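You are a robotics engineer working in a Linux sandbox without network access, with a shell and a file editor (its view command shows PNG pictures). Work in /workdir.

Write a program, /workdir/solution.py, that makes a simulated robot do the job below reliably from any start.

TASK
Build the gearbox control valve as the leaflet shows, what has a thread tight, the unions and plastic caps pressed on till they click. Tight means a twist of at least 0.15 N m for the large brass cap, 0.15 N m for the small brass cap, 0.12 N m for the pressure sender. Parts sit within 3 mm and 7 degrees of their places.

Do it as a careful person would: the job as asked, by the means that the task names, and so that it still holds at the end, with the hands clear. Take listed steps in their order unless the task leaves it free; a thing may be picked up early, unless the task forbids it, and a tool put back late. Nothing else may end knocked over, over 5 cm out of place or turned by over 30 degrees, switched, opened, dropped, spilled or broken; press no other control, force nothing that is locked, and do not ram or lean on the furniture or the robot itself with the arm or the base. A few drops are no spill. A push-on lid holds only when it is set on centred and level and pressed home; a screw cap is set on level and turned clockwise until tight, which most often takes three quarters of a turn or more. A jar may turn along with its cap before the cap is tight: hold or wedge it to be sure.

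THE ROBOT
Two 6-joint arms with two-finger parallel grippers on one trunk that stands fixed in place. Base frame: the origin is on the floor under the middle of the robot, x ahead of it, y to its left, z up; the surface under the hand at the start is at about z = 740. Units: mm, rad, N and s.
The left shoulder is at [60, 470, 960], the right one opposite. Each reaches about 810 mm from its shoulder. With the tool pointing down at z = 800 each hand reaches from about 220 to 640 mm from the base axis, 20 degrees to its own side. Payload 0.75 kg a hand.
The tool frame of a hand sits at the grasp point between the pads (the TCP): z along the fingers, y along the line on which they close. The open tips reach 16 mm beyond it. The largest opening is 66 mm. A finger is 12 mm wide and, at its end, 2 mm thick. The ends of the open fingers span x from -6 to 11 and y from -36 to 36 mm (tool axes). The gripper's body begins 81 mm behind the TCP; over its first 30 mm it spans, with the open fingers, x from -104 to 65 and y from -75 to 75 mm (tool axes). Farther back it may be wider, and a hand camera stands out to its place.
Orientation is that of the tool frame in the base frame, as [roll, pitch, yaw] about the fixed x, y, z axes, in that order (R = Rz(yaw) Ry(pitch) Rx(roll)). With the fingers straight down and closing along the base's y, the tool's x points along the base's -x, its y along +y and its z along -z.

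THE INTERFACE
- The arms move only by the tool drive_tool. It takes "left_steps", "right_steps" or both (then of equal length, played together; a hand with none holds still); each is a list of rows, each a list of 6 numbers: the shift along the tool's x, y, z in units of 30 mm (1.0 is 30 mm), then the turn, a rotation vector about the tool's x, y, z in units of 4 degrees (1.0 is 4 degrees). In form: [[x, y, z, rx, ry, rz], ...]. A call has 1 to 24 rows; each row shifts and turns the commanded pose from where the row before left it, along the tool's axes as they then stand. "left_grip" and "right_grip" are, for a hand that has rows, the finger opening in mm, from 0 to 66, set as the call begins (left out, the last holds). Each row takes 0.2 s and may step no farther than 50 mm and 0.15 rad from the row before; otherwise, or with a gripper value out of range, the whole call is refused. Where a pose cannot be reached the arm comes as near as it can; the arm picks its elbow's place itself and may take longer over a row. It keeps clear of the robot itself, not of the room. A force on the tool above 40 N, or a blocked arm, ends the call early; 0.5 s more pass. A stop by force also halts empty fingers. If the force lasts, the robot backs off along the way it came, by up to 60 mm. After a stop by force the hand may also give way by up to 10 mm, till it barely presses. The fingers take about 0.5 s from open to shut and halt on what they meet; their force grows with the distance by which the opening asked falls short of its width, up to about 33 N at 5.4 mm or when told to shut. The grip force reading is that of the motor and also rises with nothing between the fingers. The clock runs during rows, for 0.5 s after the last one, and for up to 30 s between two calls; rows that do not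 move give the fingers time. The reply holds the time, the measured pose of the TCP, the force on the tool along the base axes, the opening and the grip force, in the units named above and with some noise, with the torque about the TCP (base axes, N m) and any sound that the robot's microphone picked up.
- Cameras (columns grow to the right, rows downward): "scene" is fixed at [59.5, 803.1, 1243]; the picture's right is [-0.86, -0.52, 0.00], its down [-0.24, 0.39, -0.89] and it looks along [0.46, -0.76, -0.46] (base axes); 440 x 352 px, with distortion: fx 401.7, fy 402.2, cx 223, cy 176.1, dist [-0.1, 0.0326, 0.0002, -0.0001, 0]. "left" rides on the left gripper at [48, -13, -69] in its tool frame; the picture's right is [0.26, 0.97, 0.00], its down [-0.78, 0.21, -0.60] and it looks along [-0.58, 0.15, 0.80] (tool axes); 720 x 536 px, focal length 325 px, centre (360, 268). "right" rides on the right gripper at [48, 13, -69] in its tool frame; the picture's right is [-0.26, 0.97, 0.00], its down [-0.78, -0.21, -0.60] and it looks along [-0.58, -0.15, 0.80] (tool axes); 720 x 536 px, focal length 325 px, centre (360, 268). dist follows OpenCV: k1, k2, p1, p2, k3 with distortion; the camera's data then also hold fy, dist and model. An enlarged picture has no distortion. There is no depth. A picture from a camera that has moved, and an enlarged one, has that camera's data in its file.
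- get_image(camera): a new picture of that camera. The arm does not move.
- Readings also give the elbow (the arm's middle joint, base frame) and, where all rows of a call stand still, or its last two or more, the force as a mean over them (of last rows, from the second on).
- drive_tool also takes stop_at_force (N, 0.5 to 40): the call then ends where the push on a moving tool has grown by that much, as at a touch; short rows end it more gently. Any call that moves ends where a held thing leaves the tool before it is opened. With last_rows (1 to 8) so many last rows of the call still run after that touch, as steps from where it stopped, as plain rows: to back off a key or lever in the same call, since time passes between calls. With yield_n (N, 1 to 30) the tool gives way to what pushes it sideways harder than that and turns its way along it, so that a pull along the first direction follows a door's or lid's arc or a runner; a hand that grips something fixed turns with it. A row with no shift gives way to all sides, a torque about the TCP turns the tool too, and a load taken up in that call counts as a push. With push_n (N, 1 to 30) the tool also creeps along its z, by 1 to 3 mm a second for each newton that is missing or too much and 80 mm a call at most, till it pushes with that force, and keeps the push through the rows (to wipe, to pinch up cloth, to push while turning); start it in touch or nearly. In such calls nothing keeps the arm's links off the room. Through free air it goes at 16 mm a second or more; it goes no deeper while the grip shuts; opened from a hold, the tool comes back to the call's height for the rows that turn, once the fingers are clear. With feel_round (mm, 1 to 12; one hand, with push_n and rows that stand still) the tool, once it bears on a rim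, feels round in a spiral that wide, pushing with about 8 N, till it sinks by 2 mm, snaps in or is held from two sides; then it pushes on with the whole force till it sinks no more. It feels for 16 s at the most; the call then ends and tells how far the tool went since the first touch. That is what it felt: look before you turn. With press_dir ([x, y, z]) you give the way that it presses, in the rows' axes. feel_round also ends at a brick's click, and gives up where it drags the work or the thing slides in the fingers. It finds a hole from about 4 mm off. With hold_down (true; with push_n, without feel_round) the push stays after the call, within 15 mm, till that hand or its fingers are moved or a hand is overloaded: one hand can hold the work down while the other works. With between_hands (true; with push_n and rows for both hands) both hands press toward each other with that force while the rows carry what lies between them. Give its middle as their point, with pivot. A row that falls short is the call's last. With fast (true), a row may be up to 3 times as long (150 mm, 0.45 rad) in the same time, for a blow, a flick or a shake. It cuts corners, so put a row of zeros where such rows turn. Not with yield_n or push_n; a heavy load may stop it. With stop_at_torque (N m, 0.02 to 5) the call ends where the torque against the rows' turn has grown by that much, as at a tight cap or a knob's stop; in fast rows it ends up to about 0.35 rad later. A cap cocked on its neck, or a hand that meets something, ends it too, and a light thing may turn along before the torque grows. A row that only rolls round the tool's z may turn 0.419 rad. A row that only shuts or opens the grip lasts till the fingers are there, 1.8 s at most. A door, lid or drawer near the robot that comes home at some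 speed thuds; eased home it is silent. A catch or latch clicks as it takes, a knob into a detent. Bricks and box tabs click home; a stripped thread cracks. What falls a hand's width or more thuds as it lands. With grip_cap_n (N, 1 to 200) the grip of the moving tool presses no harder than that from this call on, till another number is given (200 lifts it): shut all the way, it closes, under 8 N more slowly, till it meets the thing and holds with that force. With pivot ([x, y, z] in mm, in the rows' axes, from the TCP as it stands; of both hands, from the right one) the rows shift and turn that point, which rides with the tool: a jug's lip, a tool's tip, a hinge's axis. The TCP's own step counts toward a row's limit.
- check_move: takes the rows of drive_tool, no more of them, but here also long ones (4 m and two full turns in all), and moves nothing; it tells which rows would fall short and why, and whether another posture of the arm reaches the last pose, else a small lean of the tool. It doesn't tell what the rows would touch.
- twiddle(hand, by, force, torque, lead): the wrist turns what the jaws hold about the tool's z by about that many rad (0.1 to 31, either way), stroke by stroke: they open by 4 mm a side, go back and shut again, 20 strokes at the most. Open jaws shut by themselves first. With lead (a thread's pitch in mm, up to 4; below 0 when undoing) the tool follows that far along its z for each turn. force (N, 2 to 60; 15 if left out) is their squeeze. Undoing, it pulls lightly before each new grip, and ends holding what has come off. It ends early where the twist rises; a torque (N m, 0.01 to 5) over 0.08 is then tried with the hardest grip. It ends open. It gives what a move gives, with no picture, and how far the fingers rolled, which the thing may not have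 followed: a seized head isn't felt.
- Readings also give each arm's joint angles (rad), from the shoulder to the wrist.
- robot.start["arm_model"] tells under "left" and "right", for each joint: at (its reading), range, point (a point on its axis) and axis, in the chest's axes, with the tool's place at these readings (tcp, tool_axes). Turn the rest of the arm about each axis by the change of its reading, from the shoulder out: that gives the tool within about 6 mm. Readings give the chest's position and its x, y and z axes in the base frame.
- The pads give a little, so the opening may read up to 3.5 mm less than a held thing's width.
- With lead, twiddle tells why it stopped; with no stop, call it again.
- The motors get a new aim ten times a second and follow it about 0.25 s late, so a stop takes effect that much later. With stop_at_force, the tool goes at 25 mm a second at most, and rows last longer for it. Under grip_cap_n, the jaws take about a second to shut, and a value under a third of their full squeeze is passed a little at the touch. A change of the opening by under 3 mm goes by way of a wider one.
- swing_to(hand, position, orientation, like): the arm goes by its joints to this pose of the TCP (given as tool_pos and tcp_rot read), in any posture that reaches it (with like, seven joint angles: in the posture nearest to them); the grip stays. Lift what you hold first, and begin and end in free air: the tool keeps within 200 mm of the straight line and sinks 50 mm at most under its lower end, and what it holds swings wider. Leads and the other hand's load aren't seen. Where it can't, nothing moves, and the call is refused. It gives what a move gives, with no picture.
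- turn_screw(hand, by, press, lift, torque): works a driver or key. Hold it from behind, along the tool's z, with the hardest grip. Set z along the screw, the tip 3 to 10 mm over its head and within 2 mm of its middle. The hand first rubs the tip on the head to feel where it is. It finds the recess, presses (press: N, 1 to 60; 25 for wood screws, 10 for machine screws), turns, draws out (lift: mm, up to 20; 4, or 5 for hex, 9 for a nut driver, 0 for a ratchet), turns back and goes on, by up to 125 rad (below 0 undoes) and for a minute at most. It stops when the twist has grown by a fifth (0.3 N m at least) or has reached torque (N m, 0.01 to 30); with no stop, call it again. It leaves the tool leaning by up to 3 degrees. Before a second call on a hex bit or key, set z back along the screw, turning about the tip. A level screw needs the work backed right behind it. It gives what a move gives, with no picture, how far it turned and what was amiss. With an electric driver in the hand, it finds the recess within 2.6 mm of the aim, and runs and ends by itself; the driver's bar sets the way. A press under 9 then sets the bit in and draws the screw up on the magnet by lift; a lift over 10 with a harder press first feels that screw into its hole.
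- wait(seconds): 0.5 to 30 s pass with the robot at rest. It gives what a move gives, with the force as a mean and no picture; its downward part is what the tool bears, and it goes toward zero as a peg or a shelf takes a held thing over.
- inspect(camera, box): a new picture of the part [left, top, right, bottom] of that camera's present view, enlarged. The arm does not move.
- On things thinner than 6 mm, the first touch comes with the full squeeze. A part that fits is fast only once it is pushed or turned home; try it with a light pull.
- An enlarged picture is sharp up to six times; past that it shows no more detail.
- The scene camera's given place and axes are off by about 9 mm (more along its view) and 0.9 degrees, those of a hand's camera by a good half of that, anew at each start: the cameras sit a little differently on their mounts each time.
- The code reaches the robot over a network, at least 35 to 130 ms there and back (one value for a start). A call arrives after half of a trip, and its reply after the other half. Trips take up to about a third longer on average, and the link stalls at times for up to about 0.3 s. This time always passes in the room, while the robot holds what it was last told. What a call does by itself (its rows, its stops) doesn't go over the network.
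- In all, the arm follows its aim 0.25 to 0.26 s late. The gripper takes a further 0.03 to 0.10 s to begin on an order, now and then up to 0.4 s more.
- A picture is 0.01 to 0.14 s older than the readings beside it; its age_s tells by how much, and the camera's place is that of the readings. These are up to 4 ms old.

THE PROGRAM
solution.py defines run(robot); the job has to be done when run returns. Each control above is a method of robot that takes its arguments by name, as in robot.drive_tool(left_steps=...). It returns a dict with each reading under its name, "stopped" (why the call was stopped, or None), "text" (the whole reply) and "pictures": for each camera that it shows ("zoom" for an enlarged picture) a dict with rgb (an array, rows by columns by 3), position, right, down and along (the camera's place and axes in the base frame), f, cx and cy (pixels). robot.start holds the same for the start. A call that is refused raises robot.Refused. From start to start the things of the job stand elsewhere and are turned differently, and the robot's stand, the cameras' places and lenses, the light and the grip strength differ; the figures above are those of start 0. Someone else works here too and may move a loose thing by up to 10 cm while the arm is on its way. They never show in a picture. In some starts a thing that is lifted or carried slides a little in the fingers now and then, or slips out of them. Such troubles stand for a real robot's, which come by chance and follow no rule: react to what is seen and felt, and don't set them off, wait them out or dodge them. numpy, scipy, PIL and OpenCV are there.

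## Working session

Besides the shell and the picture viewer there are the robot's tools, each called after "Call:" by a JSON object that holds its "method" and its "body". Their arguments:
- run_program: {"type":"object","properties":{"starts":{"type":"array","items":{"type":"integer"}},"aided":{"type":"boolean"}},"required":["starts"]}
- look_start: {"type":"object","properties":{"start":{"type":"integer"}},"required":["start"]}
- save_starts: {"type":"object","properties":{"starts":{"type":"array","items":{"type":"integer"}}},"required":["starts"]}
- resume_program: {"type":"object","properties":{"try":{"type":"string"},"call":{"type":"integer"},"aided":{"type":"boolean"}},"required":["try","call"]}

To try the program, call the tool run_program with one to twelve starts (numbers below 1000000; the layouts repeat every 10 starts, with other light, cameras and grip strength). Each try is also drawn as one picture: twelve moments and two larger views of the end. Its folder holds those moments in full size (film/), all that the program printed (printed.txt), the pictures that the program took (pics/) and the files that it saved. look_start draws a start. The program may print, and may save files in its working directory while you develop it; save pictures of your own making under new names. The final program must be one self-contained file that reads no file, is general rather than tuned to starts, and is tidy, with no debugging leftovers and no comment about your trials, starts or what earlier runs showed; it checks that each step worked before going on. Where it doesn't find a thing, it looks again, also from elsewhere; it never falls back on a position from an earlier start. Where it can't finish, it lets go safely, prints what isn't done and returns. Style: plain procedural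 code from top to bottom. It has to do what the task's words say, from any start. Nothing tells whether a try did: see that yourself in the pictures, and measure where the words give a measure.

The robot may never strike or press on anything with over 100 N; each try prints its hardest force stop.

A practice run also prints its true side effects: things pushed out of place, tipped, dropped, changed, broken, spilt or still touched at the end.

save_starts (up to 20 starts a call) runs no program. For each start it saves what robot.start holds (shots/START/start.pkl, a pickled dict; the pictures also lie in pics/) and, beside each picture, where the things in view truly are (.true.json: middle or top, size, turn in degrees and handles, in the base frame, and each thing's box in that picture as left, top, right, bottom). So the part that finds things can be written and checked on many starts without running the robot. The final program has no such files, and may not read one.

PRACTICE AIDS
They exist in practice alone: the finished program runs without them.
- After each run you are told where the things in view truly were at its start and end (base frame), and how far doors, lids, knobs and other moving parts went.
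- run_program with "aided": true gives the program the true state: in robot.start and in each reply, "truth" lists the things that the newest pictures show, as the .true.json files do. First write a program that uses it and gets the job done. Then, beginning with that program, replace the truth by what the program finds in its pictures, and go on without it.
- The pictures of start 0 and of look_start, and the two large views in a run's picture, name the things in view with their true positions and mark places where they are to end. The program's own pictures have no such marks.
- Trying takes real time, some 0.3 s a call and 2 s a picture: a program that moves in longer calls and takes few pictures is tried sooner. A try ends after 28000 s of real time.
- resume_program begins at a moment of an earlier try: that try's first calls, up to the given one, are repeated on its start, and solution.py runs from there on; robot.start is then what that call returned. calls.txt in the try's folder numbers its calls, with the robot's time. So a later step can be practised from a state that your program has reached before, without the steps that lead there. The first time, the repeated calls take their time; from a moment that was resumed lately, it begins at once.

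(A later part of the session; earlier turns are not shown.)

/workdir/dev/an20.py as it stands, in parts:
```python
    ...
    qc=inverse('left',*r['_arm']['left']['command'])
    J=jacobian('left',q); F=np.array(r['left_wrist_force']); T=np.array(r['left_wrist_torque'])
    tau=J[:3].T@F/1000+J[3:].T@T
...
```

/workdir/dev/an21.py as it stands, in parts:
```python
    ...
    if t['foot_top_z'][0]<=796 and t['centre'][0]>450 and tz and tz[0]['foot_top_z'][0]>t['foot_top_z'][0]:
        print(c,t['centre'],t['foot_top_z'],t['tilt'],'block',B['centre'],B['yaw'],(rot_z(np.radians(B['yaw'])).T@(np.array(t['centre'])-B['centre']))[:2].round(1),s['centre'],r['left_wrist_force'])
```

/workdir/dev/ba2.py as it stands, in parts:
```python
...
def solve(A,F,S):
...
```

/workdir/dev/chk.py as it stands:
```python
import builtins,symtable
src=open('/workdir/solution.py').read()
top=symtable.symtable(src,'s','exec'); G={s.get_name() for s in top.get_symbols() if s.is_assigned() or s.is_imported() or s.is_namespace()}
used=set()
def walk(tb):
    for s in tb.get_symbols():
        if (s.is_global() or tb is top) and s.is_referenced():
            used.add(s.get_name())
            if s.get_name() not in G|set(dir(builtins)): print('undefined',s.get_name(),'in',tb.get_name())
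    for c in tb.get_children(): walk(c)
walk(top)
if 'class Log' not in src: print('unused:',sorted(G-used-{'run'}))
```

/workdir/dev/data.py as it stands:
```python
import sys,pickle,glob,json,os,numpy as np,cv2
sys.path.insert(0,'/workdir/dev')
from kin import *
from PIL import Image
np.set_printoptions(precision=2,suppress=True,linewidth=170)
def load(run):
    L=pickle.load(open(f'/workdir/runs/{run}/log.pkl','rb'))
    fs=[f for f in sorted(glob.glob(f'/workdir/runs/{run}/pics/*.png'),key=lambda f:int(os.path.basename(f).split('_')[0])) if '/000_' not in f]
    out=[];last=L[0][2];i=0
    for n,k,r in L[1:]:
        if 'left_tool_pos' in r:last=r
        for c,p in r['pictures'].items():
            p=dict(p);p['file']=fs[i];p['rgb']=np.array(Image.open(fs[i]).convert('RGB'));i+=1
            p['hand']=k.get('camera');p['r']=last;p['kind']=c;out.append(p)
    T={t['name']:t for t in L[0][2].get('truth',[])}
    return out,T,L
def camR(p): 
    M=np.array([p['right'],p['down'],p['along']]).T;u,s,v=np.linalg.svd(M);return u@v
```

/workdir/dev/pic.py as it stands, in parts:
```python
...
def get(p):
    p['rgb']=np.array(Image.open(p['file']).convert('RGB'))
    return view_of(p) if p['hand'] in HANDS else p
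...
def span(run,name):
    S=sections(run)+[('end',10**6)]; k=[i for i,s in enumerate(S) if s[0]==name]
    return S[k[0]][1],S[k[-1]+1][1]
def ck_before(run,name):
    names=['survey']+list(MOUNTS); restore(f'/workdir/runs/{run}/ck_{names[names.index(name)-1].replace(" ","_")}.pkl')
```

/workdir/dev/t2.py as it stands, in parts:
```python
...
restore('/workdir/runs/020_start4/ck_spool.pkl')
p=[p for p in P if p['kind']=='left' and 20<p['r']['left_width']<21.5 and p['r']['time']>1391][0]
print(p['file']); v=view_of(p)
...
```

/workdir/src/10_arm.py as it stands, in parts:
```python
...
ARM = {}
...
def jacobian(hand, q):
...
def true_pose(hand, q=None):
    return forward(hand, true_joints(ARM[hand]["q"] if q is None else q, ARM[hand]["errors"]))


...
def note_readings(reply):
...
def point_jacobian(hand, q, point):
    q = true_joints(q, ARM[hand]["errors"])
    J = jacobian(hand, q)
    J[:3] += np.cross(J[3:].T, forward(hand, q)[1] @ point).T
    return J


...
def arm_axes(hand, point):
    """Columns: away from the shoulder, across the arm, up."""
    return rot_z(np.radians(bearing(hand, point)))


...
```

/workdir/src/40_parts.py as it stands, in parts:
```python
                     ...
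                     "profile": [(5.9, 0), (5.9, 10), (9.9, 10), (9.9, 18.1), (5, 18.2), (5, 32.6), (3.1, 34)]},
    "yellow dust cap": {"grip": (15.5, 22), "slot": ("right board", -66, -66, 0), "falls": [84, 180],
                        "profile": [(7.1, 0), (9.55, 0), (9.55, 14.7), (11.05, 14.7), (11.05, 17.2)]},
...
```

```bash
cd /workdir/dev; kill -INT 7680; sleep 2; cut -c1-260 /tmp/bash_jobs.1000/9ad6f2b2bbaa/stdout | head -70; tail -5 /tmp/bash_jobs.1000/9ad6f2b2bbaa/stderr; cat pic.py off.py
```

```text
1713 solution.py
unused: []
33 220 l [373. -25.] truth [372, 72, 752] 180   search [([368, 70, 751], 178, (0.57)), ([368, 70, 751], 178, (0.57)), ([368, 70, 753], 0, (0.41)), ([367, 71, 755], 91, (0.33))]
      t 23
33 225 r [578. -84.] truth [372, 72, 752] 180   search [([703, 37, 752], 0, (0.42)), ([703, 34, 756], 87, (0.32)), ([534, 2, 755], 86, (0.2)), ([458, -5, 756], 90, (0.19))]
33 229 r [359. -84.] truth [372, 72, 752] 180   search [([445, 41, 755], 90, (0.47)), ([447, 33, 757], 86, (0.42)), ([453, -7, 755], 96, (0.41)), ([444, 41, 756], 85, (0.41))]
33 234 l [360.  82.] truth [372, 72, 752] 180   search [([367, 70, 752], 179, (0.82)), ([367, 70, 753], 0, (0.52)), ([367, 70, 753], 0, (0.52)), ([441, 87, 758], 89, (0.47))]
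33 239 r [555. -86.] truth [372, 72, 752] 180   search [([456, -2, 756], 89, (0.23)), ([456, -2, 756], 92, (0.23)), ([460, -5, 752], 175, (0.2)), ([460, -6, 751], 0, (0.19))]
33 250 l [516.   2.] truth [372, 72, 752] 180   search [([514, -63, 771], 94, (0.28)), ([515, -61, 774], 90, (0.27)), ([549, -71, 774], 84, (0.26)), ([469, -2, 758], 93, (0.25))]
33 259 l [448.  71.] truth [372, 72, 752] 180   search [([367, 70, 751], 178, (0.49)), ([451, 16, 758], 77, (0.45)), ([369, 68, 750], 0, (0.44)), ([367, 70, 755], 91, (0.33))]
33 264 r [581. -84.] truth [372, 72, 752] 180   search [([707, -88, 756], 92, (0.35)), ([705, -83, 758], 86, (0.31)), ([707, -85, 756], 93, (0.3)), ([460, -2, 753], 176, (0.21))]
33 273 r [ 581. -197.] truth [372, 72, 752] 180   search [([707, -85, 758], 87, (0.33)), ([563, -253, 772], 88, (0.24)), ([562, -277, 756], 94, (0.21)), ([562, -278, 756], 85, (0.21))]
33 277 r [580. -84.] truth [372, 72, 752] 180   search [([705, 35, 756], 90, (0.41)), ([702, -80, 754], 0, (0.31)), ([533, -8, 757], 99, (0.21)), ([532, -3, 758], 86, (0.21))]
33 286 r [ 582. -196.] truth [372, 72, 752] 180   search [([709, -85, 757], 93, (0.36)), ([710, -84, 757], 83, (0.33)), ([705, -82, 751], 0, (0.3)), ([547, -260, 776], 89, (0.24))]
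33 290 r [580. -84.] truth [372, 72, 752] 180   search [([703, 35, 756], 83, (0.4)), ([702, 37, 753], 0, (0.39)), ([704, -83, 759], 87, (0.3)), ([703, -80, 752], 0, (0.29))]
35 635 l [368. -16.] truth [321, -51, 753] 90   search [([316, -51, 752], 90, (0.77)), ([315, -52, 753], 111, (0.49)), ([448, -41, 750], 120, (0.41)), ([454, 76, 751], 113, (0.4))]
      t 33
35 663 r [321. -72.] truth [325, -53, 752] 90   search [([322, -54, 751], 90, (0.75)), ([320, -52, 752], 114, (0.47)), ([319, -49, 753], 114, (0.47)), ([320, -56, 751], 117, (0.45))]
35 688 r [ 321. -121.] truth [323, -120, 757] 0   search [([319, -121, 756], 0, (0.81)), ([319, -121, 756], 0, (0.81)), ([322, -120, 752], 112, (0.46)), ([320, -120, 754], 87, (0.44))]
35 712 r [417. -26.] truth [373, 30, 752] 111   search [([368, 30, 753], 111, (0.69)), ([368, 30, 753], 111, (0.69)), ([456, 45, 752], 112, (0.45)), ([375, 33, 751], 115, (0.45))]
35 716 r [510. -83.] truth [373, 30, 752] 111   search [([552, 22, 750], 113, (0.43)), ([633, -25, 752], 85, (0.41)), ([545, 21, 752], 89, (0.39)), ([549, 21, 752], 64, (0.34))]
35 720 r [ 350. -101.] truth [373, 30, 752] 111   search [([469, -1, 755], 65, (0.53)), ([473, 1, 752], 110, (0.49)), ([476, 14, 750], 111, (0.48)), ([465, 8, 752], 87, (0.46))]
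35 725 l [355.  90.] truth [373, 30, 752] 111   search [([369, 29, 750], 113, (0.7)), ([363, 32, 751], 91, (0.51)), ([369, 30, 749], 114, (0.44)), ([366, 30, 751], 90, (0.42))]
35 734 l [385.  23.] truth [373, 30, 752] 111   search [([368, 30, 750], 112, (0.77)), ([460, 40, 752], 113, (0.45)), ([448, 101, 752], 114, (0.41)), ([367, 31, 752], 70, (0.41))]
35 739 r [509. -84.] truth [373, 30, 752] 111   search [([555, 23, 749], 114, (0.37)), ([554, 26, 752], 114, (0.36)), ([500, 15, 751], 108, (0.32)), ([502, 10, 751], 111, (0.3))]
35 749 l [544.  20.] truth [373, 30, 752] 111   search [([665, 75, 750], 86, (0.4)), ([649, 75, 753], 110, (0.35)), ([659, 82, 752], 92, (0.32)), ([643, 66, 755], 73, (0.3))]
35 754 r [509. -86.] truth [373, 30, 752] 111   search [([632, -25, 752], 83, (0.38)), ([495, 7, 755], 69, (0.33)), ([552, 21, 750], 115, (0.33)), ([547, 19, 753], 63, (0.33))]
35 764 l [541.  23.] truth [373, 30, 752] 111 
KeyboardInterrupt

real	11m32.090s
user	13m23.308s
sys	0m0.898s
# helpers: pictures of a run with call index, and truth
import sys; sys.path.insert(0,'/workdir/dev')
from off import *
import os
def pictures(run):
    L=pickle.load(open(f'/workdir/runs/{run}/log.pkl','rb'))
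    fs=[f for f in sorted(glob.glob(f'/workdir/runs/{run}/pics/*.png'),key=lambda f:int(os.path.basename(f).split('_')[0])) if '/000_' not in f]
    out=[];last=L[0][2];i=0;T={}
    for c,(n,k,r) in enumerate(L):
        for t in r.get('truth',[]): T[t['name']]=t
        if c==0: continue
        if 'left_tool_pos' in r:last=r
        for cam,p in r['pictures'].items():
            p=dict(p);p['file']=fs[i] if i<len(fs) else None;i+=1
            p.update(hand=k.get('camera'),r=last,kind=cam,call=c,truth=dict(T));out.append(p)
    return out,L
def get(p):
    p['rgb']=np.array(Image.open(p['file']).convert('RGB'))
    return view_of(p) if p['hand'] in HANDS else p
def sections(run):
    import re
    return [(m.group(1),int(m.group(2))) for m in re.finditer(r'^== ([a-z ]+) (\d+) ',open(f'/workdir/runs/{run}/dev.txt').read(),re.M)]
def span(run,name):
    S=sections(run)+[('end',10**6)]; k=[i for i,s in enumerate(S) if s[0]==name]
    return S[k[0]][1],S[k[-1]+1][1]
def ck_before(run,name):
    names=['survey']+list(MOUNTS); restore(f'/workdir/runs/{run}/ck_{names[names.index(name)-1].replace(" ","_")}.pkl')
# offline harness: exec the sources
import glob,sys,pickle,numpy as np
from PIL import Image
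exec(''.join(open(f).read() for f in sorted(glob.glob('/workdir/src/[1-8]*.py'))))
from data import load
np.set_printoptions(precision=2,suppress=True,linewidth=170)
def view_of(p,mask=True):
    note_readings(p['r']);v=make_view(p['hand'],p)
    if mask:v['hidden']=finger_mask(v)
    return v
def overlay(v,pose,edges,k=2,mask=False,crop=None,gamma=1):
    im=cv2.resize((255*(v['rgb']/255)**gamma).astype('u1'),None,fx=k,fy=k,interpolation=cv2.INTER_CUBIC)
    if mask:
        cs=cv2.findContours(cv2.resize(v['hidden'].astype('u1'),None,fx=k,fy=k),cv2.RETR_LIST,cv2.CHAIN_APPROX_NONE)[0];cv2.drawContours(im,cs,-1,(0,255,255),1)
    px=outline(v,pose,edges)[1]
    for u in px:cv2.circle(im,tuple(((u+.5)*k*16-8).astype(int).tolist()),16,(255,0,255),-1,cv2.LINE_AA,4)
    if crop:
        c=((px.min(0)+px.max(0))/2*k if len(px) else np.array([360,268])*k).astype(int)
        im=cv2.copyMakeBorder(im,crop,crop,crop,crop,cv2.BORDER_CONSTANT)[c[1]+crop//2:c[1]+crop//2+crop,c[0]+crop//2:c[0]+crop//2+crop].copy()
    return im
def grid(ims,cols,f='/workdir/m.png',sc=1):
    ims=list(ims)+[0*ims[0]]*(-len(ims)%cols)
    im=np.vstack([np.hstack(ims[i:i+cols]) for i in range(0,len(ims),cols)])
    Image.fromarray(cv2.resize(im,None,fx=sc,fy=sc,interpolation=cv2.INTER_AREA)).save(f)
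say=print
def trace(*a): pass
def dd(a, b):
    d = difference(a, b); return np.r_[d[:3], np.degrees(d[3:])]
def restore(path):
    for k, v in pickle.load(open(path, 'rb')).items():
        g = globals()[k]; g.clear(); (g.extend if isinstance(g, list) else g.update)(v)
```

```bash
cd /workdir; cat dev/devlib.py dev/e14.py build.sh
```

```text
# ---- development only
import copy, pickle, time as _time, os
np.set_printoptions(precision=2, suppress=True, linewidth=200)
_LOG = open("dev.txt", "w")
_TRACE = open("trace.txt", "w")
def trace(*a):
    print('   ', *a, file=_TRACE, flush=True)
def say(*a):
    print(*a, file=_LOG, flush=True); print(*a, file=_TRACE, flush=True)
KNOWN = ('time', 'tool_pos', 'tcp_rot', 'wrist_force', 'mean force', 'wrist_torque', '_width', 'grasp_force', 'joint angles', '_elbow', 'chest', 'allow a turn', 'stops so far')
class Log:
    def __init__(s, robot):
        s.r = robot; s.log = [('start', {}, s.strip(robot.start))]; s.start = robot.start; s.Refused = robot.Refused; s.last = robot.start; s.truth = {}; s.n = 0; s.anchor = {}; s.part = ''
        s.tr(robot.start)
    def tr(s, r):
        for t in [t for t in r.get('truth', []) if 'sock' not in t['name']]:
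            o = s.anchor.get(t['name'])
            if o is None or t['name'] == TN.get(s.part, s.part): s.anchor[t['name']] = t
            elif np.linalg.norm(np.subtract(o['centre'], t['centre'])) > 2.5 or abs(o.get('tilt', 0) - t.get('tilt', 0)) > 3:
                say('MOVED call', s.n, t['name'], o['centre'], o.get('yaw'), o.get('tilt'), '->', t['centre'], t.get('yaw'), t.get('tilt')); s.anchor[t['name']] = t
            s.truth[t['name']] = t
    def strip(s, r):
        d = dict(r); d['pictures'] = {k: {a: b for a, b in v.items() if a != 'rgb'} for k, v in r.get('pictures', {}).items()}; return d
    def __getattr__(s, n):
        def f(**k):
            r = getattr(s.r, n)(**k); s.n += 1
            d = s.strip(r); d['_arm'] = {h: {a: copy.deepcopy(ARM[h][a]) for a in ('errors', 'command', 'heading', 'q')} for h in ARM}
            s.log.append((n, k, d)); s.tr(r)
            if 'left_tool_pos' in r:
                s.last = r
                x = [l for l in r['text'].split('\n') if l.strip() and not any(k in l for k in KNOWN)]
                if x: say('   call', s.n, n, x)
            return r
        return f
    def save(s): pickle.dump(s.log, open('log.pkl', 'wb'))
STATE = ('ARM', 'FIXTURES', 'SIGHTINGS', 'PLACES', 'MOUNTED', 'SOUNDS', 'LOST')
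def checkpoint(robot, name):
    say('CHECKPOINT', name, 'call', robot.n, 'time', robot.last['time'])
    pickle.dump({k: globals()[k] for k in STATE if k in globals()}, open(f'ck_{name}.pkl', 'wb'))
def restore(path):
    for k, v in pickle.load(open(path, 'rb')).items():
        if k not in globals(): continue
        g = globals()[k]; g.clear(); (g.extend if isinstance(g, list) else g.update)(v)
def run(robot):
    robot = Log(robot)
    try: main(robot)
    except Exception:
        import traceback; say(traceback.format_exc()); print('EXCEPTION, see dev.txt')
    finally: robot.save()
TN = {'piston': 'bronze piston', 'ball': 'steel ball', 'strainer': 'oil strainer', 'inlet union': 'brass inlet union', 'outlet union': 'steel outlet union', 'spool': 'selector spool', 'lever': 'red selector lever', 'black cap': 'black lever cap'}
def truth(robot, name):
    t = robot.truth.get(TN.get(name, name))
    if not t: return None
    b = robot.truth['valve block']; c = rot_z(np.radians(b['yaw'])).T @ (np.array(t['centre']) - b['centre'])
    return f"truth {name} c {t['centre']} inblock {c[:2].round(1)} z {t.get('foot_top_z')} yaw {t.get('yaw')} tilt {t.get('tilt')}"
def dd(a, b):
    d = difference(a, b); return np.r_[d[:3], np.degrees(d[3:])]
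def state(robot, hand, tag='', ref=None):
    r = robot.last; p, R = true_pose(hand)
    say(tag, 't', r['time'], 'p', p if ref is None else p - ref[0], '' if ref is None else np.degrees(rot_vector(R @ ref[1].T)), 'F', r.get(hand + '_mean force', r[hand + '_wrist_force']), 'T', r[hand + '_wrist_torque'], 'w', r[hand + '_width'], r[hand + '_grasp_force'], r['stopped'] or '')
def snap(view, pose, edges, fname, k=2):
    from PIL import Image
    im = cv2.resize((255 * (view['rgb'] / 255)**.7).astype('u1'), None, fx=k, fy=k, interpolation=cv2.INTER_CUBIC)
    for u in outline(view, pose, edges)[1]: cv2.circle(im, tuple(((u + .5) * k * 16 - 8).astype(int).tolist()), 14, (255, 0, 255), -1, cv2.LINE_AA, 4)
    Image.fromarray(im[::-1, ::-1]).save(fname)
def zoom_at(robot, hand, point, size=170):
    """enlarged picture round a tool-frame point"""
    v = {'f': robot.start['pictures'][hand]['f'] if hand in robot.start['pictures'] else 325, 'centre': np.array([360, 268])}
    u = project(v, relative(camera_mount(hand), (np.zeros(3), np.eye(3))), point[None])[0][0]
    x, y = int(np.clip(u[0], size * .67, 720 - size * .67)), int(np.clip(u[1], size / 2, 536 - size / 2))
    return robot.inspect(camera=hand, box=[int(x - size * .67), int(y - size / 2), int(x + size * .67), int(y + size / 2)])
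def lags(hand):
    return ((ARM[hand]['q'] - inverse(hand, *ARM[hand]['command'])) * 1000).round(0)
def main(robot):
    begin_arms(robot.start); survey(robot); checkpoint(robot, 'survey')
    for name in MOUNTS:
        robot.part = name
        say('==', name, robot.n, robot.last['time'], 'cpu', round(_time.process_time()), 'wall', round(_time.time() - T0))
        try:
            mount(robot, name)
        except Trouble as e:
            say('GAVE UP', e); print('GAVE UP', e); break
        robot.get_image(camera='scene'); say('  done', truth(robot, name))
        checkpoint(robot, name.replace(' ', '_'))
    for hand in HANDS:
        hold_still(robot, hand, 3, grip=ARM[hand]["width"] + 12)
        park(robot, hand)
    say('END', MOUNTED, clicks(), SOUNDS, robot.last['time'], 'cpu', round(_time.process_time()), 'wall', round(_time.time() - T0))
T0 = _time.time()
#!/bin/bash
# build.sh [experiment]   (lines ending in #DEV are dropped from the final program)
cd /workdir
if [ -z "$1" ]; then cat src/*.py | grep -v '#DEV$' > solution.py; else cat src/[1-8]*.py dev/devlib.py dev/$1.py > solution.py; fi
python3 -m py_compile solution.py && wc -l solution.py
python3 dev/chk.py
```

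```bash
cd /workdir/dev; cat an19.py; python3 an19.py 023 2>&1 | cut -c1-200 | head -90
```

```text
import re,glob,sys
for r in sorted(glob.glob('/workdir/runs/'+sys.argv[1]+'_*')):
    L=open(r+'/trace.txt').read().split('\n'); part=''; plan=''
    for i,l in enumerate(L):
        if l.startswith('=='): part=' '.join(l.split()[1:3])
        if 'left plan' in l: plan=l.split()[3]
        if 'heard' in l and ('dust' in part):
            prev=[x for x in L[max(i-3,0):i] if x.strip().startswith(('sink','lower','lift'))][-1:]
            nxt=[x for x in L[i+1:i+3] if x.strip().startswith(('sink','lower','lift'))][:1]
            f=lambda x: re.sub(r'\s+',' ',re.sub(r'\[[^\]]*\. *\]','',x)).strip()
            print(r[-2:],part[:4],'lean',plan,re.search(r'heard: ([a-z, ]*)',l).group(1).ljust(9),'|',' -> '.join(f(x) for x in prev+nxt))
30 yell lean 8 snap      | sink [ 0.46 -0.28 8.17] push 5.6 10.1 [-0.18 0.12 -0.14] -> sink [0.09 0.08 7.34] push 7.2 8.3 [-0.11 0.22 -0.1 ]
30 blue lean 8 snap      | sink [1.29 0.39 7.57] push 2.4 7.9 [ 0.24 0.1 -0.05] -> sink [1.17 0.34 6.6 ] push 4.0 8.4 [ 0.36 0.24 -0.03]
31 yell lean 8 pop       | sink [-0.18 0.49 0.8 ] push 1.1 2.4 [-0.19 -0.06 -0.05] -> sink [-1.86 0.3 -2.47] push 2.4 1.3 [-0.06 0.11 -0.08]
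31 yell lean 8 snap      | sink [0.45 0.42 9.79] push 0.1 3.6 [0.06 0.19 0.08] -> sink [2.81 0.69 8.11] push 0.1 8.4 [-0.37 -0.46 0.07]
31 yell lean 8 snap      | sink [ 0.42 -0.15 8.24] push 5.6 11.0 [-0.18 -0.31 0.14] -> sink [ 0.15 -0.44 7.15] push 7.2 11.1 [-0.18 -0.16 0.17]
31 blue lean 8 snap      | sink [ 0.85 -0.96 7.59] push 5.6 9.9 [ 0.71 0.84 -0.04] -> sink [ 0.29 -0.76 6.89] push 7.2 10.1 [ 0.9 1.01 -0.04]
32 yell lean 8 snap      | sink [-0.18 -0.32 7.88] push 4.0 7.8 [-0.08 -0.06 -0.03] -> sink [-0.12 -0.12 7.07] push 5.6 9.8 [-0.1 0.04 0.06]
32 blue lean 8 snap      | sink [ 0.11 -0.07 7.33] push 4.0 6.6 [-0.09 0.02 -0.17] -> sink [0.23 0.09 6.52] push 5.6 13.1 [-0.19 -0.04 -0.12]
34 yell lean 12 snap      | sink [ 1.78 -0.21 8.52] push 4.0 9.7 [-0.32 -0.53 -0.06] -> sink [0.9 0.01 7.61] push 5.6 10.6 [-0.22 -0.38 -0.01]
34 blue lean 20 snap      | sink [-0.52 -0.32 8.49] push 5.6 9.2 [-0.01 0.07 -0.07] -> sink [-0.79 -0.22 7.73] push 7.2 9.6 [ 0.07 0.17 -0.06]
35 yell lean 8 snap      | sink [2.07 0.23 7.65] push 5.6 8.6 [0.13 0.11 0.05] -> sink [1.85 0.28 6.81] push 7.2 9.8 [0.26 0.18 0.03]
35 blue lean 8 snap      | sink [ 0.76 -0.26 7.95] push 1.1 6.5 [-0.31 -0.3 0.01] -> sink [ 0. -0.42 6.75] push 2.4 7.7 [-0.24 -0.23 -0.01]
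36 yell lean 10 pop       | sink [ 0.69 -0.06 -1.23] push 2.4 0.6 [0.52 0.8 0.09]
36 yell lean 10 snap      | sink [-0.06 0.28 12.73] push 0.1 2.1 [ 0.02 -0.11 -0.25] -> sink [-1.19 0.19 8.6 ] push 1.1 3.2 [ 0.07 -0. -0.24]
36 yell lean 10 snap      | sink [ 0.27 -0.49 8.82] push 0.1 2.2 [ 0.07 0.07 -0.16] -> sink [ 1.1 -0.34 7.31] push 0.1 12.2 [-0.22 -0.31 -0.15]
36 blue lean 22 snap      | sink [1.21 0.29 8.61] push 1.1 9.6 [-0.02 -0.13 -0.07] -> sink [0.9 0.12 7.8 ] push 2.4 8.3 [ 0.02 -0.09 -0.08]
37 yell lean 18 snap      | sink [0.28 0.32 8.86] push 7.2 9.5 [ 0.64 0.55 -0.1 ] -> sink [0.06 0.3 7.94] push 8.8 9.5 [ 0.78 0.71 -0.11]
37 blue lean 28 snap, pop | sink [0.2 0.61 9.16] push 5.6 8.2 [0.02 0.06 0.19] -> sink [-0.09 1.09 8.11] push 7.2 9.4 [0.31 0.29 0.2 ]
38 yell lean 18 snap      | sink push 1.1 3.5 [ 0.28 -0.03 0.06] -> sink [1.46 0.73 7.48] push 1.1 10.1 [-0.15 -0.24 0.17]
38 blue lean 24 snap, pop | sink [-0.43 0.8 8.2 ] push 7.2 8.4 [0.29 0.25 0.03] -> sink [-0.86 0.54 7.69] push 8.8 10.7 [0.44 0.6 0.09]
39 yell lean 12 pop       | sink [-0.37 -0.34 -0.11] push 1.1 1.6 [-0.32 -0.05 0.11]
39 yell lean 12 snap      | sink [ 0.74 -0.6 8.96] push 1.1 4.0 [-0.07 -0. -0.12] -> sink [ 0.79 -0.04 8.07] push 2.4 4.4 [-0.04 0.04 -0.15]
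39 yell lean 12 snap      | sink [ 0.79 -0.04 8.07] push 2.4 4.4 [-0.04 0.04 -0.15] -> lift [ 0. -0.19 0.75] -3.3
39 blue lean 22 snap      | sink [ 0.27 -0.16 7.6 ] push 5.6 9.4 [0.51 0.62 0.38] -> sink [ 0.35 -0.34 6.9 ] push 7.2 10.1 [0.8 0.95 0.38]
```

```bash
cd /workdir; cat dev/sec.sh; W=190 dev/sec.sh 023_start37 "blue dust cap" trace.txt 90
```

```text
#!/bin/bash
# sec.sh run "part" [file] [maxlines]
awk -v p="== $2" 'index($0,"==")==1{on=(index($0,p)==1)} on' /workdir/runs/$1/${3:-dev.txt} | sed -E 's/truth [a-z ]* c /T /; s/; the commanded pose is now the measured one//; s/ +/ /g; s/\.0([],])/\1/g' | grep -v CHECKPOINT | cut -c1-${W:-170} | head -${4:-30}
== blue dust cap 953 1436.2 cpu 96 wall 2366
 first plan right [330. -40. 740.] 8 33 58
 seen [ 0.57 -0.53 0.04 -0.06 -0.06 0. ] 0.87 T [467, -199, 767] inblock [255.5 -42.9] z [758, 776] yaw -98.0 tilt 0
 seen twice [ 0.46 -0.68 1.6 -0.04 -0.08 5.46] 0.83
 lower [1.57 0.62 5.77] 2.7 1.2 [ -0. -10. -7. -0. 4. 2.]
 lower [1.66 0.56 3.29] 3.0 0.5 [ 3. -9. -7. -1. 3. 6.]
 lower [1.4 0.53 0.93] 2.2 0.2 [ 4. -8. -8. -0. 3. 6.]
 shut t 1453.7 p [ 0.32 0.52 -0.15] [-0.11 -0.1 -0.28] F [1.79, 1.53, 2.19] T [-0.11, 0.16, -0.02] w 16.4 22.8 
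 lift [1.24 0.2 2.36] -3.5
 lift [ 1.83 -0.2 7.45] -3.3
 in hand [-0.3 0.36 -1.04 -0.54 0.21 0. ] 0.81 51 slid [-0.34 0.32 -1.07 -0.92 0.76 0.01] 0.83 52
 carried T [321, -40, 769] inblock [ 118.3 -209.6] z [760, 778] yaw -70.0 tilt 1
 lower [-0.99 0.33 13.58] 2.9 -0.9 [-1. -6. -5. -0. 4. -1.]
 lower [-1.2 0.38 10.93] 1.4 -1.1 [-0. -6. -4. -0. 4. -1.]
 lower [-1.87 0.49 8.32] 2.7 -1.2 [ 0. -6. -3. -0. 6. -1.]
 lower [-0.57 0.22 8.48] 5.4 1.5 [ 4. -11. -2. -2. 5. 3.]
 lower [0.13 0.45 8.43] 9.1 3.2 [ 4. -15. -2. -2. 6. 3.]
 stood [-0.31 0.35 0.43] [-2.1 -3.8 9.1]
 left plan 0.0 28 -62 -45 0
 seen [ 3.04 0.74 -0.22 -0.03 0.13 -0.21] 0.96 T [321, -40, 749] inblock [ 118.3 -209.6] z [740, 758] yaw -70.0 tilt 0
 seen twice [-0.46 0.09 0.46 -0. 0.09 -3.61] 0.91
 lower [0.31 0.61 6.17] 2.6 0.0 [ 3. -8. -2. 2. -2. -4.]
 lower [-0.65 0.12 1.78] 2.3 -2.2 [ 3. -5. -2. 2. -1. -4.]
 lower [-0.88 -0.37 0.62] 3.2 -1.1 [ 2. -7. -1. 2. 0. -6.]
 shut t 1485.8 p [-0.76 0.76 -0.21] [0.14 0.01 0.23] F [-2.04, 5.17, 2.98] T [-0.18, -0.1, 0.02] w 16.6 23.2 
 lift [ 0.87 -0.42 2.04] -3.8
 lift [ 1.02 -0.33 5.8 ] -4.9
 in hand [-0.1 -0.12 -0.12 -0.34 0.39 -0.01] 0.86 57 slid [ 0.09 -0.1 -0.36 -0.9 0.86 0.02] 0.86 56
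 carried T [519, -6, 842] inblock [ 57.1 -18.2] z [833, 852] yaw -53.0 tilt 1 stretch 578
 block seen [-0.14 0.18 0.46 -0.18 0.1 0. ] 0.76 486 1
 lower [ 2.98 -0.94 3.06] -0.6 0.6 [ -1. 43. -15. -3. 10. -4.]
 lower [ 1.21 -0.82 1.36] -1.7 0.9 [ -1. 42. -16. -3. 10. -2.]
 lower [-0.53 -0.63 -1.05] -2.2 0.4 [ -2. 42. -14. -3. 9. -3.]
 sink [-0.2 0.4 3.06] push 0.1 1.1 [ 1. -7. 4. -3. -3. 5.] [ 0.2 0.25 -0.12]
 sink [-0.18 0.12 1.14] push 0.1 2.0 [ 1. -6. -1. -4. 3. 5.] [ 0.23 0.32 -0.13]
 sink [-0.18 0.12 0.61] push 0.1 1.8 [ 1. -6. -1. -4. 3. 5.] [ 0.25 0.34 -0.13]
 sunk [-0.18 0.12 -5.89] way 6.5 [ 0.34 -0.25]
 enter 0 from [-0.12 -0.63 -1.05] to [-0.18 0.12 -5.89] 6.5
 block seen [ 0.05 -0.03 -0.15 -0.19 0.06 0.08] 0.74 544 1
 seat 1.5 0.61 at end 0.61
 lower [ 1.77 0.82 10.38] 2.1 1.6 [ 1. -6. 3. -0. 1. 2.]
 lower [2.03 0.79 7.56] 1.6 0.5 [ 2. -2. -3. -1. 3. 3.]
 lower [2.39 0.84 4.83] 2.1 -0.2 [ 3. 1. -8. -2. 4. 5.]
 lower [2.45 0.38 3.81] 2.0 1.1 [ 3. -1. -7. -3. 2. 5.]
 lower [3.03 0.73 3.08] 1.8 1.9 [ 4. -1. -11. -2. 3. 3.]
 lower [2.2 0.67 0.97] 1.7 0.4 [ 4. 0. -9. -2. 2. 5.]
 sink [1.23 0.15 9.4 ] push 0.1 3.2 [-0. -8. -1. 2. -4. -7.] [-0.57 -0.44 0.3 ]
 sink [1.16 0.25 9.28] push 1.1 3.9 [-0. -9. -6. 2. -3. -7.] [-0.46 -0.34 0.31]
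 sink [1.12 0.28 9.18] push 2.4 5.9 [ 0. -12. -8. 2. -6. -7.] [-0.37 -0.25 0.31]
 sink [0.45 0.47 9.34] push 4.0 6.9 [ 0. -19. -7. 2. -9. -5.] [-0.2 -0.13 0.25]
 sink [0.2 0.61 9.16] push 5.6 8.2 [ 1. -20. -17. 1. -5. -3.] [0.02 0.06 0.19]
 call 1015 drive_tool ['heard: snap, pop']
 sink [-0.09 1.09 8.11] push 7.2 9.4 [ 1. -22. -21. 2. -6. -3.] [0.31 0.29 0.2 ]
 pressed [ 1.01 1.43 -0.39] [-4.3 3.9 9.4] 3 ['snap', 'snap, pop']
 lift [-0.08 -0.09 2.21] -3.1
 lift [-0.26 -0.11 4.12] -2.8
 seen [ 0.55 0.53 -0.02 -0.06 0.07 0.88] 0.89 T [513, 0, 813] inblock [ 52. -25.] z [804, 822] yaw -54.0 tilt 0
 seen twice [-0.42 -1.02 1.13 0.03 0.06 1.95] 0.86
 lower [1.27 1.61 3.8 ] 0.8 0.7 [ 2. -5. -7. -1. 2. 0.]
 lower [0.04 1.59 0.08] 2.0 -1.0 [ 4. -7. 3. -2. -4. 5.]
 shut t 1527.1 p [ 1.1 0.88 -0.01] [0.33 0.08 0.22] F [0.04, 0.55, 3.27] T [0.14, 0.14, 0.03] w 16.5 22.6 
MOVED call 1026 steel outlet union [513, 0, 802] -52.0 0 -> [513, 0, 806] -54.0 2
 lift [-0.1 -0.11 3.64] -3.6
MOVED call 1028 steel outlet union [513, 0, 806] -54.0 2 -> [513, 0, 803] -54.0 0
 block seen [ 0.09 0.03 -0.08 -0.15 0.08 -0.09] 0.71 518 1
 seat 1.5 0.58 at end 0.58
 lower [ 0.99 -0.06 8.84] -0.7 -0.0 [ 2. -1. -3. -0. 9. 7.]
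 lower [ 1.27 -0.05 8.88] 2.1 2.2 [ 2. -3. -7. -1. 13. 7.]
 lower [ 1.69 -0.2 6.25] 2.1 1.1 [ 2. -0. -11. -1. 14. 7.]
 lower [ 2.22 -0.14 5.22] 2.1 2.0 [ 2. -1. -11. -1. 11. 8.]
 lower [ 1.47 -0.24 1.78] 3.1 0.1 [ 2. -1. -9. -1. 9. 8.]
 sink [ 0.46 -0.43 9.2 ] push 0.1 2.1 [-0. -7. 0. -2. -2. 6.] [-0.15 -0.2 -0.29]
 sink [ 0.51 -0.38 9.21] push 0.1 3.5 [ 0. -9. -0. -3. -0. 6.] [-0.17 -0.2 -0.28]
 sink [ 0.44 -0.31 9.01] push 1.1 5.1 [ 0. -11. -2. -3. -3. 6.] [-0.15 -0.19 -0.28]
 sink [0.11 0.02 8.35] push 2.4 5.9 [ 0. -14. -5. -2. -4. 6.] [-0.04 -0.11 -0.27]
 sink [0.61 0.14 7.97] push 4.0 14.0 [ 1. -19. -4. -2. -15. 7.] [-0.19 -0.29 -0.28]
 sink [0.34 0.19 8.06] push 5.6 11.3 [ 1. -23. -11. -2. -12. 6.] [-0.12 -0.2 -0.25]
 sink [0.08 0.25 8.1 ] push 7.2 13.4 [ 1. -28. -11. -2. -18. 7.] [-0.1 -0.18 -0.25]
 sink [0.08 0.33 8.17] push 8.8 13.3 [ 0. -31. -15. 0. -20. 7.] [-0. -0.26 -0.33]
 sink [-0.83 -0.34 8.12] push 10.4 15.7 [ -1. -35. -20. 2. -17. 1.] [ 0.17 0.01 -0.13]
 sink [-1.38 -0.32 8.19] push 12.0 16.4 [ -1. -40. -22. 2. -18. 1.] [ 0.32 0.15 -0.13]
 sink [-2.11 -0.1 8.09] push 13.6 17.3 [ -1. -44. -24. 3. -19. 1.] [ 0.49 0.31 -0.12]
 sink [-2.25 -0.17 8.07] push 14.0 18.6 [ -1. -46. -23. 3. -20. 1.] [ 0.51 0.33 -0.13]
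MOVED call 1050 steel outlet union [513, 0, 803] -54.0 0 -> [512, 1, 802] -53.0 4
 sink [-2.25 -0.17 8.07] push 14.0 18.0 [ -1. -46. -24. 3. -19. 1.] [ 0.51 0.33 -0.13]
 pressed [-1.51 -0.29 -0.43] [ 2.8 -4.5 18. ] 3 ['snap', 'snap, pop']
MOVED call 1051 steel outlet union [512, 1, 802] -53.0 4 -> [513, 1, 803] -53.0 0
 lift [-0.5 -0.13 1.46] -3.2
 lift [ 0.48 -0.05 5.16] -2.9
 seen [ 0.66 1.22 0.63 -0.03 0.03 0.25] 0.82 T [513, 1, 814] inblock [ 51. -25.1] z [805, 823] yaw -53.0 tilt 0
```

```bash
cd /workdir/dev; cat > an22.py <<'EOF'
# joint torques (from the wrench reading) round each sound in the dust cap sections
from pic import *
def torques(r,q):
    J=jacobian('left',q); w=np.r_[np.array(r['left_wrist_force'])/1000,r['left_wrist_torque']]
    return J.T@w
for run in sorted(glob.glob('/workdir/runs/'+sys.argv[1]+'_*')):
    run=os.path.basename(run); L=pickle.load(open(f'/workdir/runs/{run}/log.pkl','rb'))
    for name in ('yellow dust cap','blue dust cap'):
        try: a,b=span(run,name)
        except Exception: continue
        ck_before(run,name); n=0
        for c in range(a,min(b,len(L))):
            r=L[c][2]
            if r.get('heard') and n<3:
                n+=1
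                for k in (c-1,c):
                    r=L[k][2]
                    if 'left_tool_pos' not in r: continue
                    note_readings(r); q=ARM['left']['q']; t=torques(r,q); p,R=true_pose('left'); A=arm_axes('left',p)
                    J=point_jacobian('left',q,np.array([7.5,0,16])); Jp=(A.T@J[:3])/1000
                    # force from J1, J2 (friction 2.3 Nm removed), J5
                    f=np.linalg.solve(Jp[:,[0,1,4]].T,t[[0,1,4]]-np.array([0,-1.6,0]))
                    print(run[-2:],name[:4],k,str(r.get('heard','')).ljust(9),'w',int(r['left_width']),'lean',round(np.degrees(np.arccos(-R[2,2]))),'tau',t.round(2),'f',f.round(1))
EOF
python3 an22.py 023 | cut -c1-150
```

```text
30 yell 799           w 0 lean 7 tau [ 0.16 -5.38 -3.15  0.01 -0.22  0.01] f [0.5 0.3 7. ]
30 yell 800 snap      w 0 lean 7 tau [ 0.06 -3.94 -0.89  0.03  0.81  0.02] f [-4.2  0.1  5.5]
30 blue 862           w 0 lean 6 tau [-0.   -3.24  0.59  0.07  1.93  0.03] f [-9.4 -0.   5.2]
30 blue 863 snap      w 0 lean 6 tau [ 0.38 -3.49  0.48  0.16  1.95 -0.  ] f [-9.5  0.7  5.7]
31 yell 995           w 20 lean 8 tau [ 0.1  -1.37 -1.11  0.02 -0.24  0.  ] f [ 1.2  0.2 -0.7]
31 yell 996 pop       w 20 lean 8 tau [ 0.03 -0.26  1.11  0.01  0.87  0.  ] f [-3.9  0.1 -1.5]
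31 yell 1007           w 0 lean 8 tau [ 0.35 -1.78 -0.85  0.17  0.16  0.03] f [-0.8  0.6  0.5]
31 yell 1008 snap      w 0 lean 8 tau [ 0.34 -5.02 -3.38  0.06 -0.73 -0.04] f [2.8 0.6 5.4]
31 yell 1023           w 0 lean 8 tau [ 0.25 -5.9  -2.71  0.2   0.17  0.05] f [-1.7  0.5  8.1]
31 yell 1024 snap      w 0 lean 8 tau [-0.08 -6.29 -3.63  0.03 -0.41 -0.02] f [ 1.  -0.1  8.2]
31 blue 1091           w 0 lean 8 tau [-0.1  -5.53 -2.93  0.08 -0.1  -0.01] f [-0.3 -0.2  7. ]
31 blue 1092 snap      w 0 lean 8 tau [-0.09 -5.37 -2.15  0.04  0.45  0.01] f [-2.8 -0.2  7.3]
32 yell 796           w 0 lean 8 tau [-0.11 -3.88 -1.11 -0.01  0.65  0.  ] f [-3.5 -0.2  5. ]
32 yell 797 snap      w 0 lean 8 tau [ 0.22 -5.02 -2.11  0.07  0.42  0.04] f [-2.6  0.4  6.8]
32 blue 866           w 0 lean 9 tau [ 0.44 -2.75  0.51  0.19  1.49  0.04] f [-7.4  0.8  3.9]
32 blue 867 snap      w 0 lean 9 tau [ 0.34 -7.43 -4.2   0.03 -0.46  0.03] f [ 0.9  0.6 10.2]
34 yell 899           w 0 lean 13 tau [ 0.39 -6.02 -3.59 -0.02 -0.65  0.01] f [1.7 0.6 6.9]
34 yell 900 snap      w 0 lean 13 tau [ 0.37 -6.87 -4.48 -0.02 -1.15  0.03] f [3.9 0.6 7.8]
34 blue 966           w 0 lean 21 tau [-0.33 -5.62 -2.98 -0.17 -0.36  0.02] f [-0.4 -0.5  6.5]
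34 blue 967 snap      w 0 lean 21 tau [-0.02 -5.26 -1.48 -0.04  0.73  0.05] f [-5.9 -0.   7.1]
35 yell 974           w 0 lean 7 tau [ 0.13 -4.33 -1.39  0.1   0.57  0.03] f [-3.2  0.2  5.8]
35 yell 975 snap      w 0 lean 7 tau [ 0.16 -5.21 -2.38  0.04  0.15 -0.01] f [-1.3  0.3  6.9]
35 blue 1041           w 0 lean 8 tau [ 0.36 -3.66 -1.94  0.07 -0.01  0.01] f [-0.3  0.6  3.6]
35 blue 1042 snap      w 0 lean 8 tau [-0.22 -3.91 -0.93 -0.08  0.93 -0.01] f [-4.8 -0.4  5.1]
36 yell 845           w 20 lean 9 tau [0.78 1.56 3.52 0.18 2.75 0.02] f [-12.5   1.3  -2.5]
36 yell 846 pop       w 34 lean 10 tau [0.04 0.46 0.68 0.01 0.47 0.02] f [-1.8  0.1 -3. ]
36 yell 853           w 0 lean 10 tau [-0.19 -1.32 -1.02 -0.01 -0.29 -0.02] f [ 1.4 -0.3 -0.8]
36 yell 854 snap      w 0 lean 10 tau [-0.16 -2.05 -1.57  0.03 -0.46  0.02] f [ 2.1 -0.3  0.3]
36 yell 862           w 0 lean 10 tau [-0.17 -0.58  0.6  -0.09  1.   -0.01] f [-4.6 -0.3 -0.7]
36 yell 863 snap      w 0 lean 10 tau [ 0.42 -7.76 -5.26  0.21 -1.29 -0.01] f [4.7 0.7 9.2]
36 blue 926           w 0 lean 22 tau [-0.29 -6.24 -3.9  -0.03 -0.93 -0.01] f [ 2.1 -0.5  6.7]
36 blue 927 snap      w 0 lean 22 tau [-0.29 -5.73 -3.67 -0.05 -1.12 -0.05] f [ 3.4 -0.4  5.7]
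37 yell 947           w 0 lean 17 tau [-0.05 -5.87 -3.14  0.05 -0.37  0.03] f [-0.1 -0.1  6.8]
37 yell 948 snap      w 0 lean 17 tau [-0.48 -5.1  -1.41 -0.16  0.93 -0.02] f [-6.3 -0.8  6.9]
37 blue 1014           w 0 lean 28 tau [ 0.24 -4.94 -1.91  0.08  0.03 -0.03] f [-3.   0.4  5.7]
37 blue 1015 snap, pop w 0 lean 28 tau [-0.22 -5.75 -2.39 -0.07 -0.09 -0.06] f [-2.9 -0.3  6.9]
38 yell 873           w 0 lean 18 tau [ 0.29 -2.37 -1.82  0.12 -0.6   0.  ] f [2.7 0.5 0.6]
38 yell 874 snap      w 0 lean 19 tau [ 0.04 -6.5  -4.2   0.26 -1.   -0.  ] f [2.7 0.1 7.2]
38 blue 944           w 0 lean 24 tau [-0.08 -5.07 -2.28  0.   -0.07 -0.02] f [-2.  -0.1  5.8]
38 blue 945 snap, pop w 0 lean 24 tau [ 0.18 -6.11 -2.04  0.02  0.53 -0.07] f [-6.   0.3  8.2]
39 yell 879           w 20 lean 12 tau [ 0.24 -1.69 -2.26 -0.   -1.31  0.01] f [ 6.4  0.4 -1.3]
39 yell 880 pop       w 20 lean 12 tau [0.09 0.05 0.03 0.12 0.   0.05] f [ 0.5  0.2 -2.9]
39 yell 893           w 0 lean 12 tau [ 0.21 -1.24  1.36  0.15  1.88  0.01] f [-9.1  0.4  1.4]
39 yell 894 snap      w 0 lean 12 tau [-0.23 -2.04  0.02 -0.07  0.94  0.01] f [-4.7 -0.4  1.8]
39 yell 894 snap      w 0 lean 12 tau [-0.23 -2.04  0.02 -0.07  0.94  0.01] f [-4.7 -0.4  1.8]
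39 yell 895 snap      w 0 lean 12 tau [ 0.13  1.26 -0.53 -0.01 -1.12 -0.03] f [ 6.3  0.2 -6.2]
39 blue 963           w 0 lean 22 tau [-0.29 -5.01 -1.16 -0.07  0.98  0.02] f [-7.3 -0.5  6.9]
39 blue 964 snap      w 0 lean 21 tau [-0.69 -5.7  -1.87 -0.09  0.59  0.04] f [-5.6 -1.1  7.6]
```

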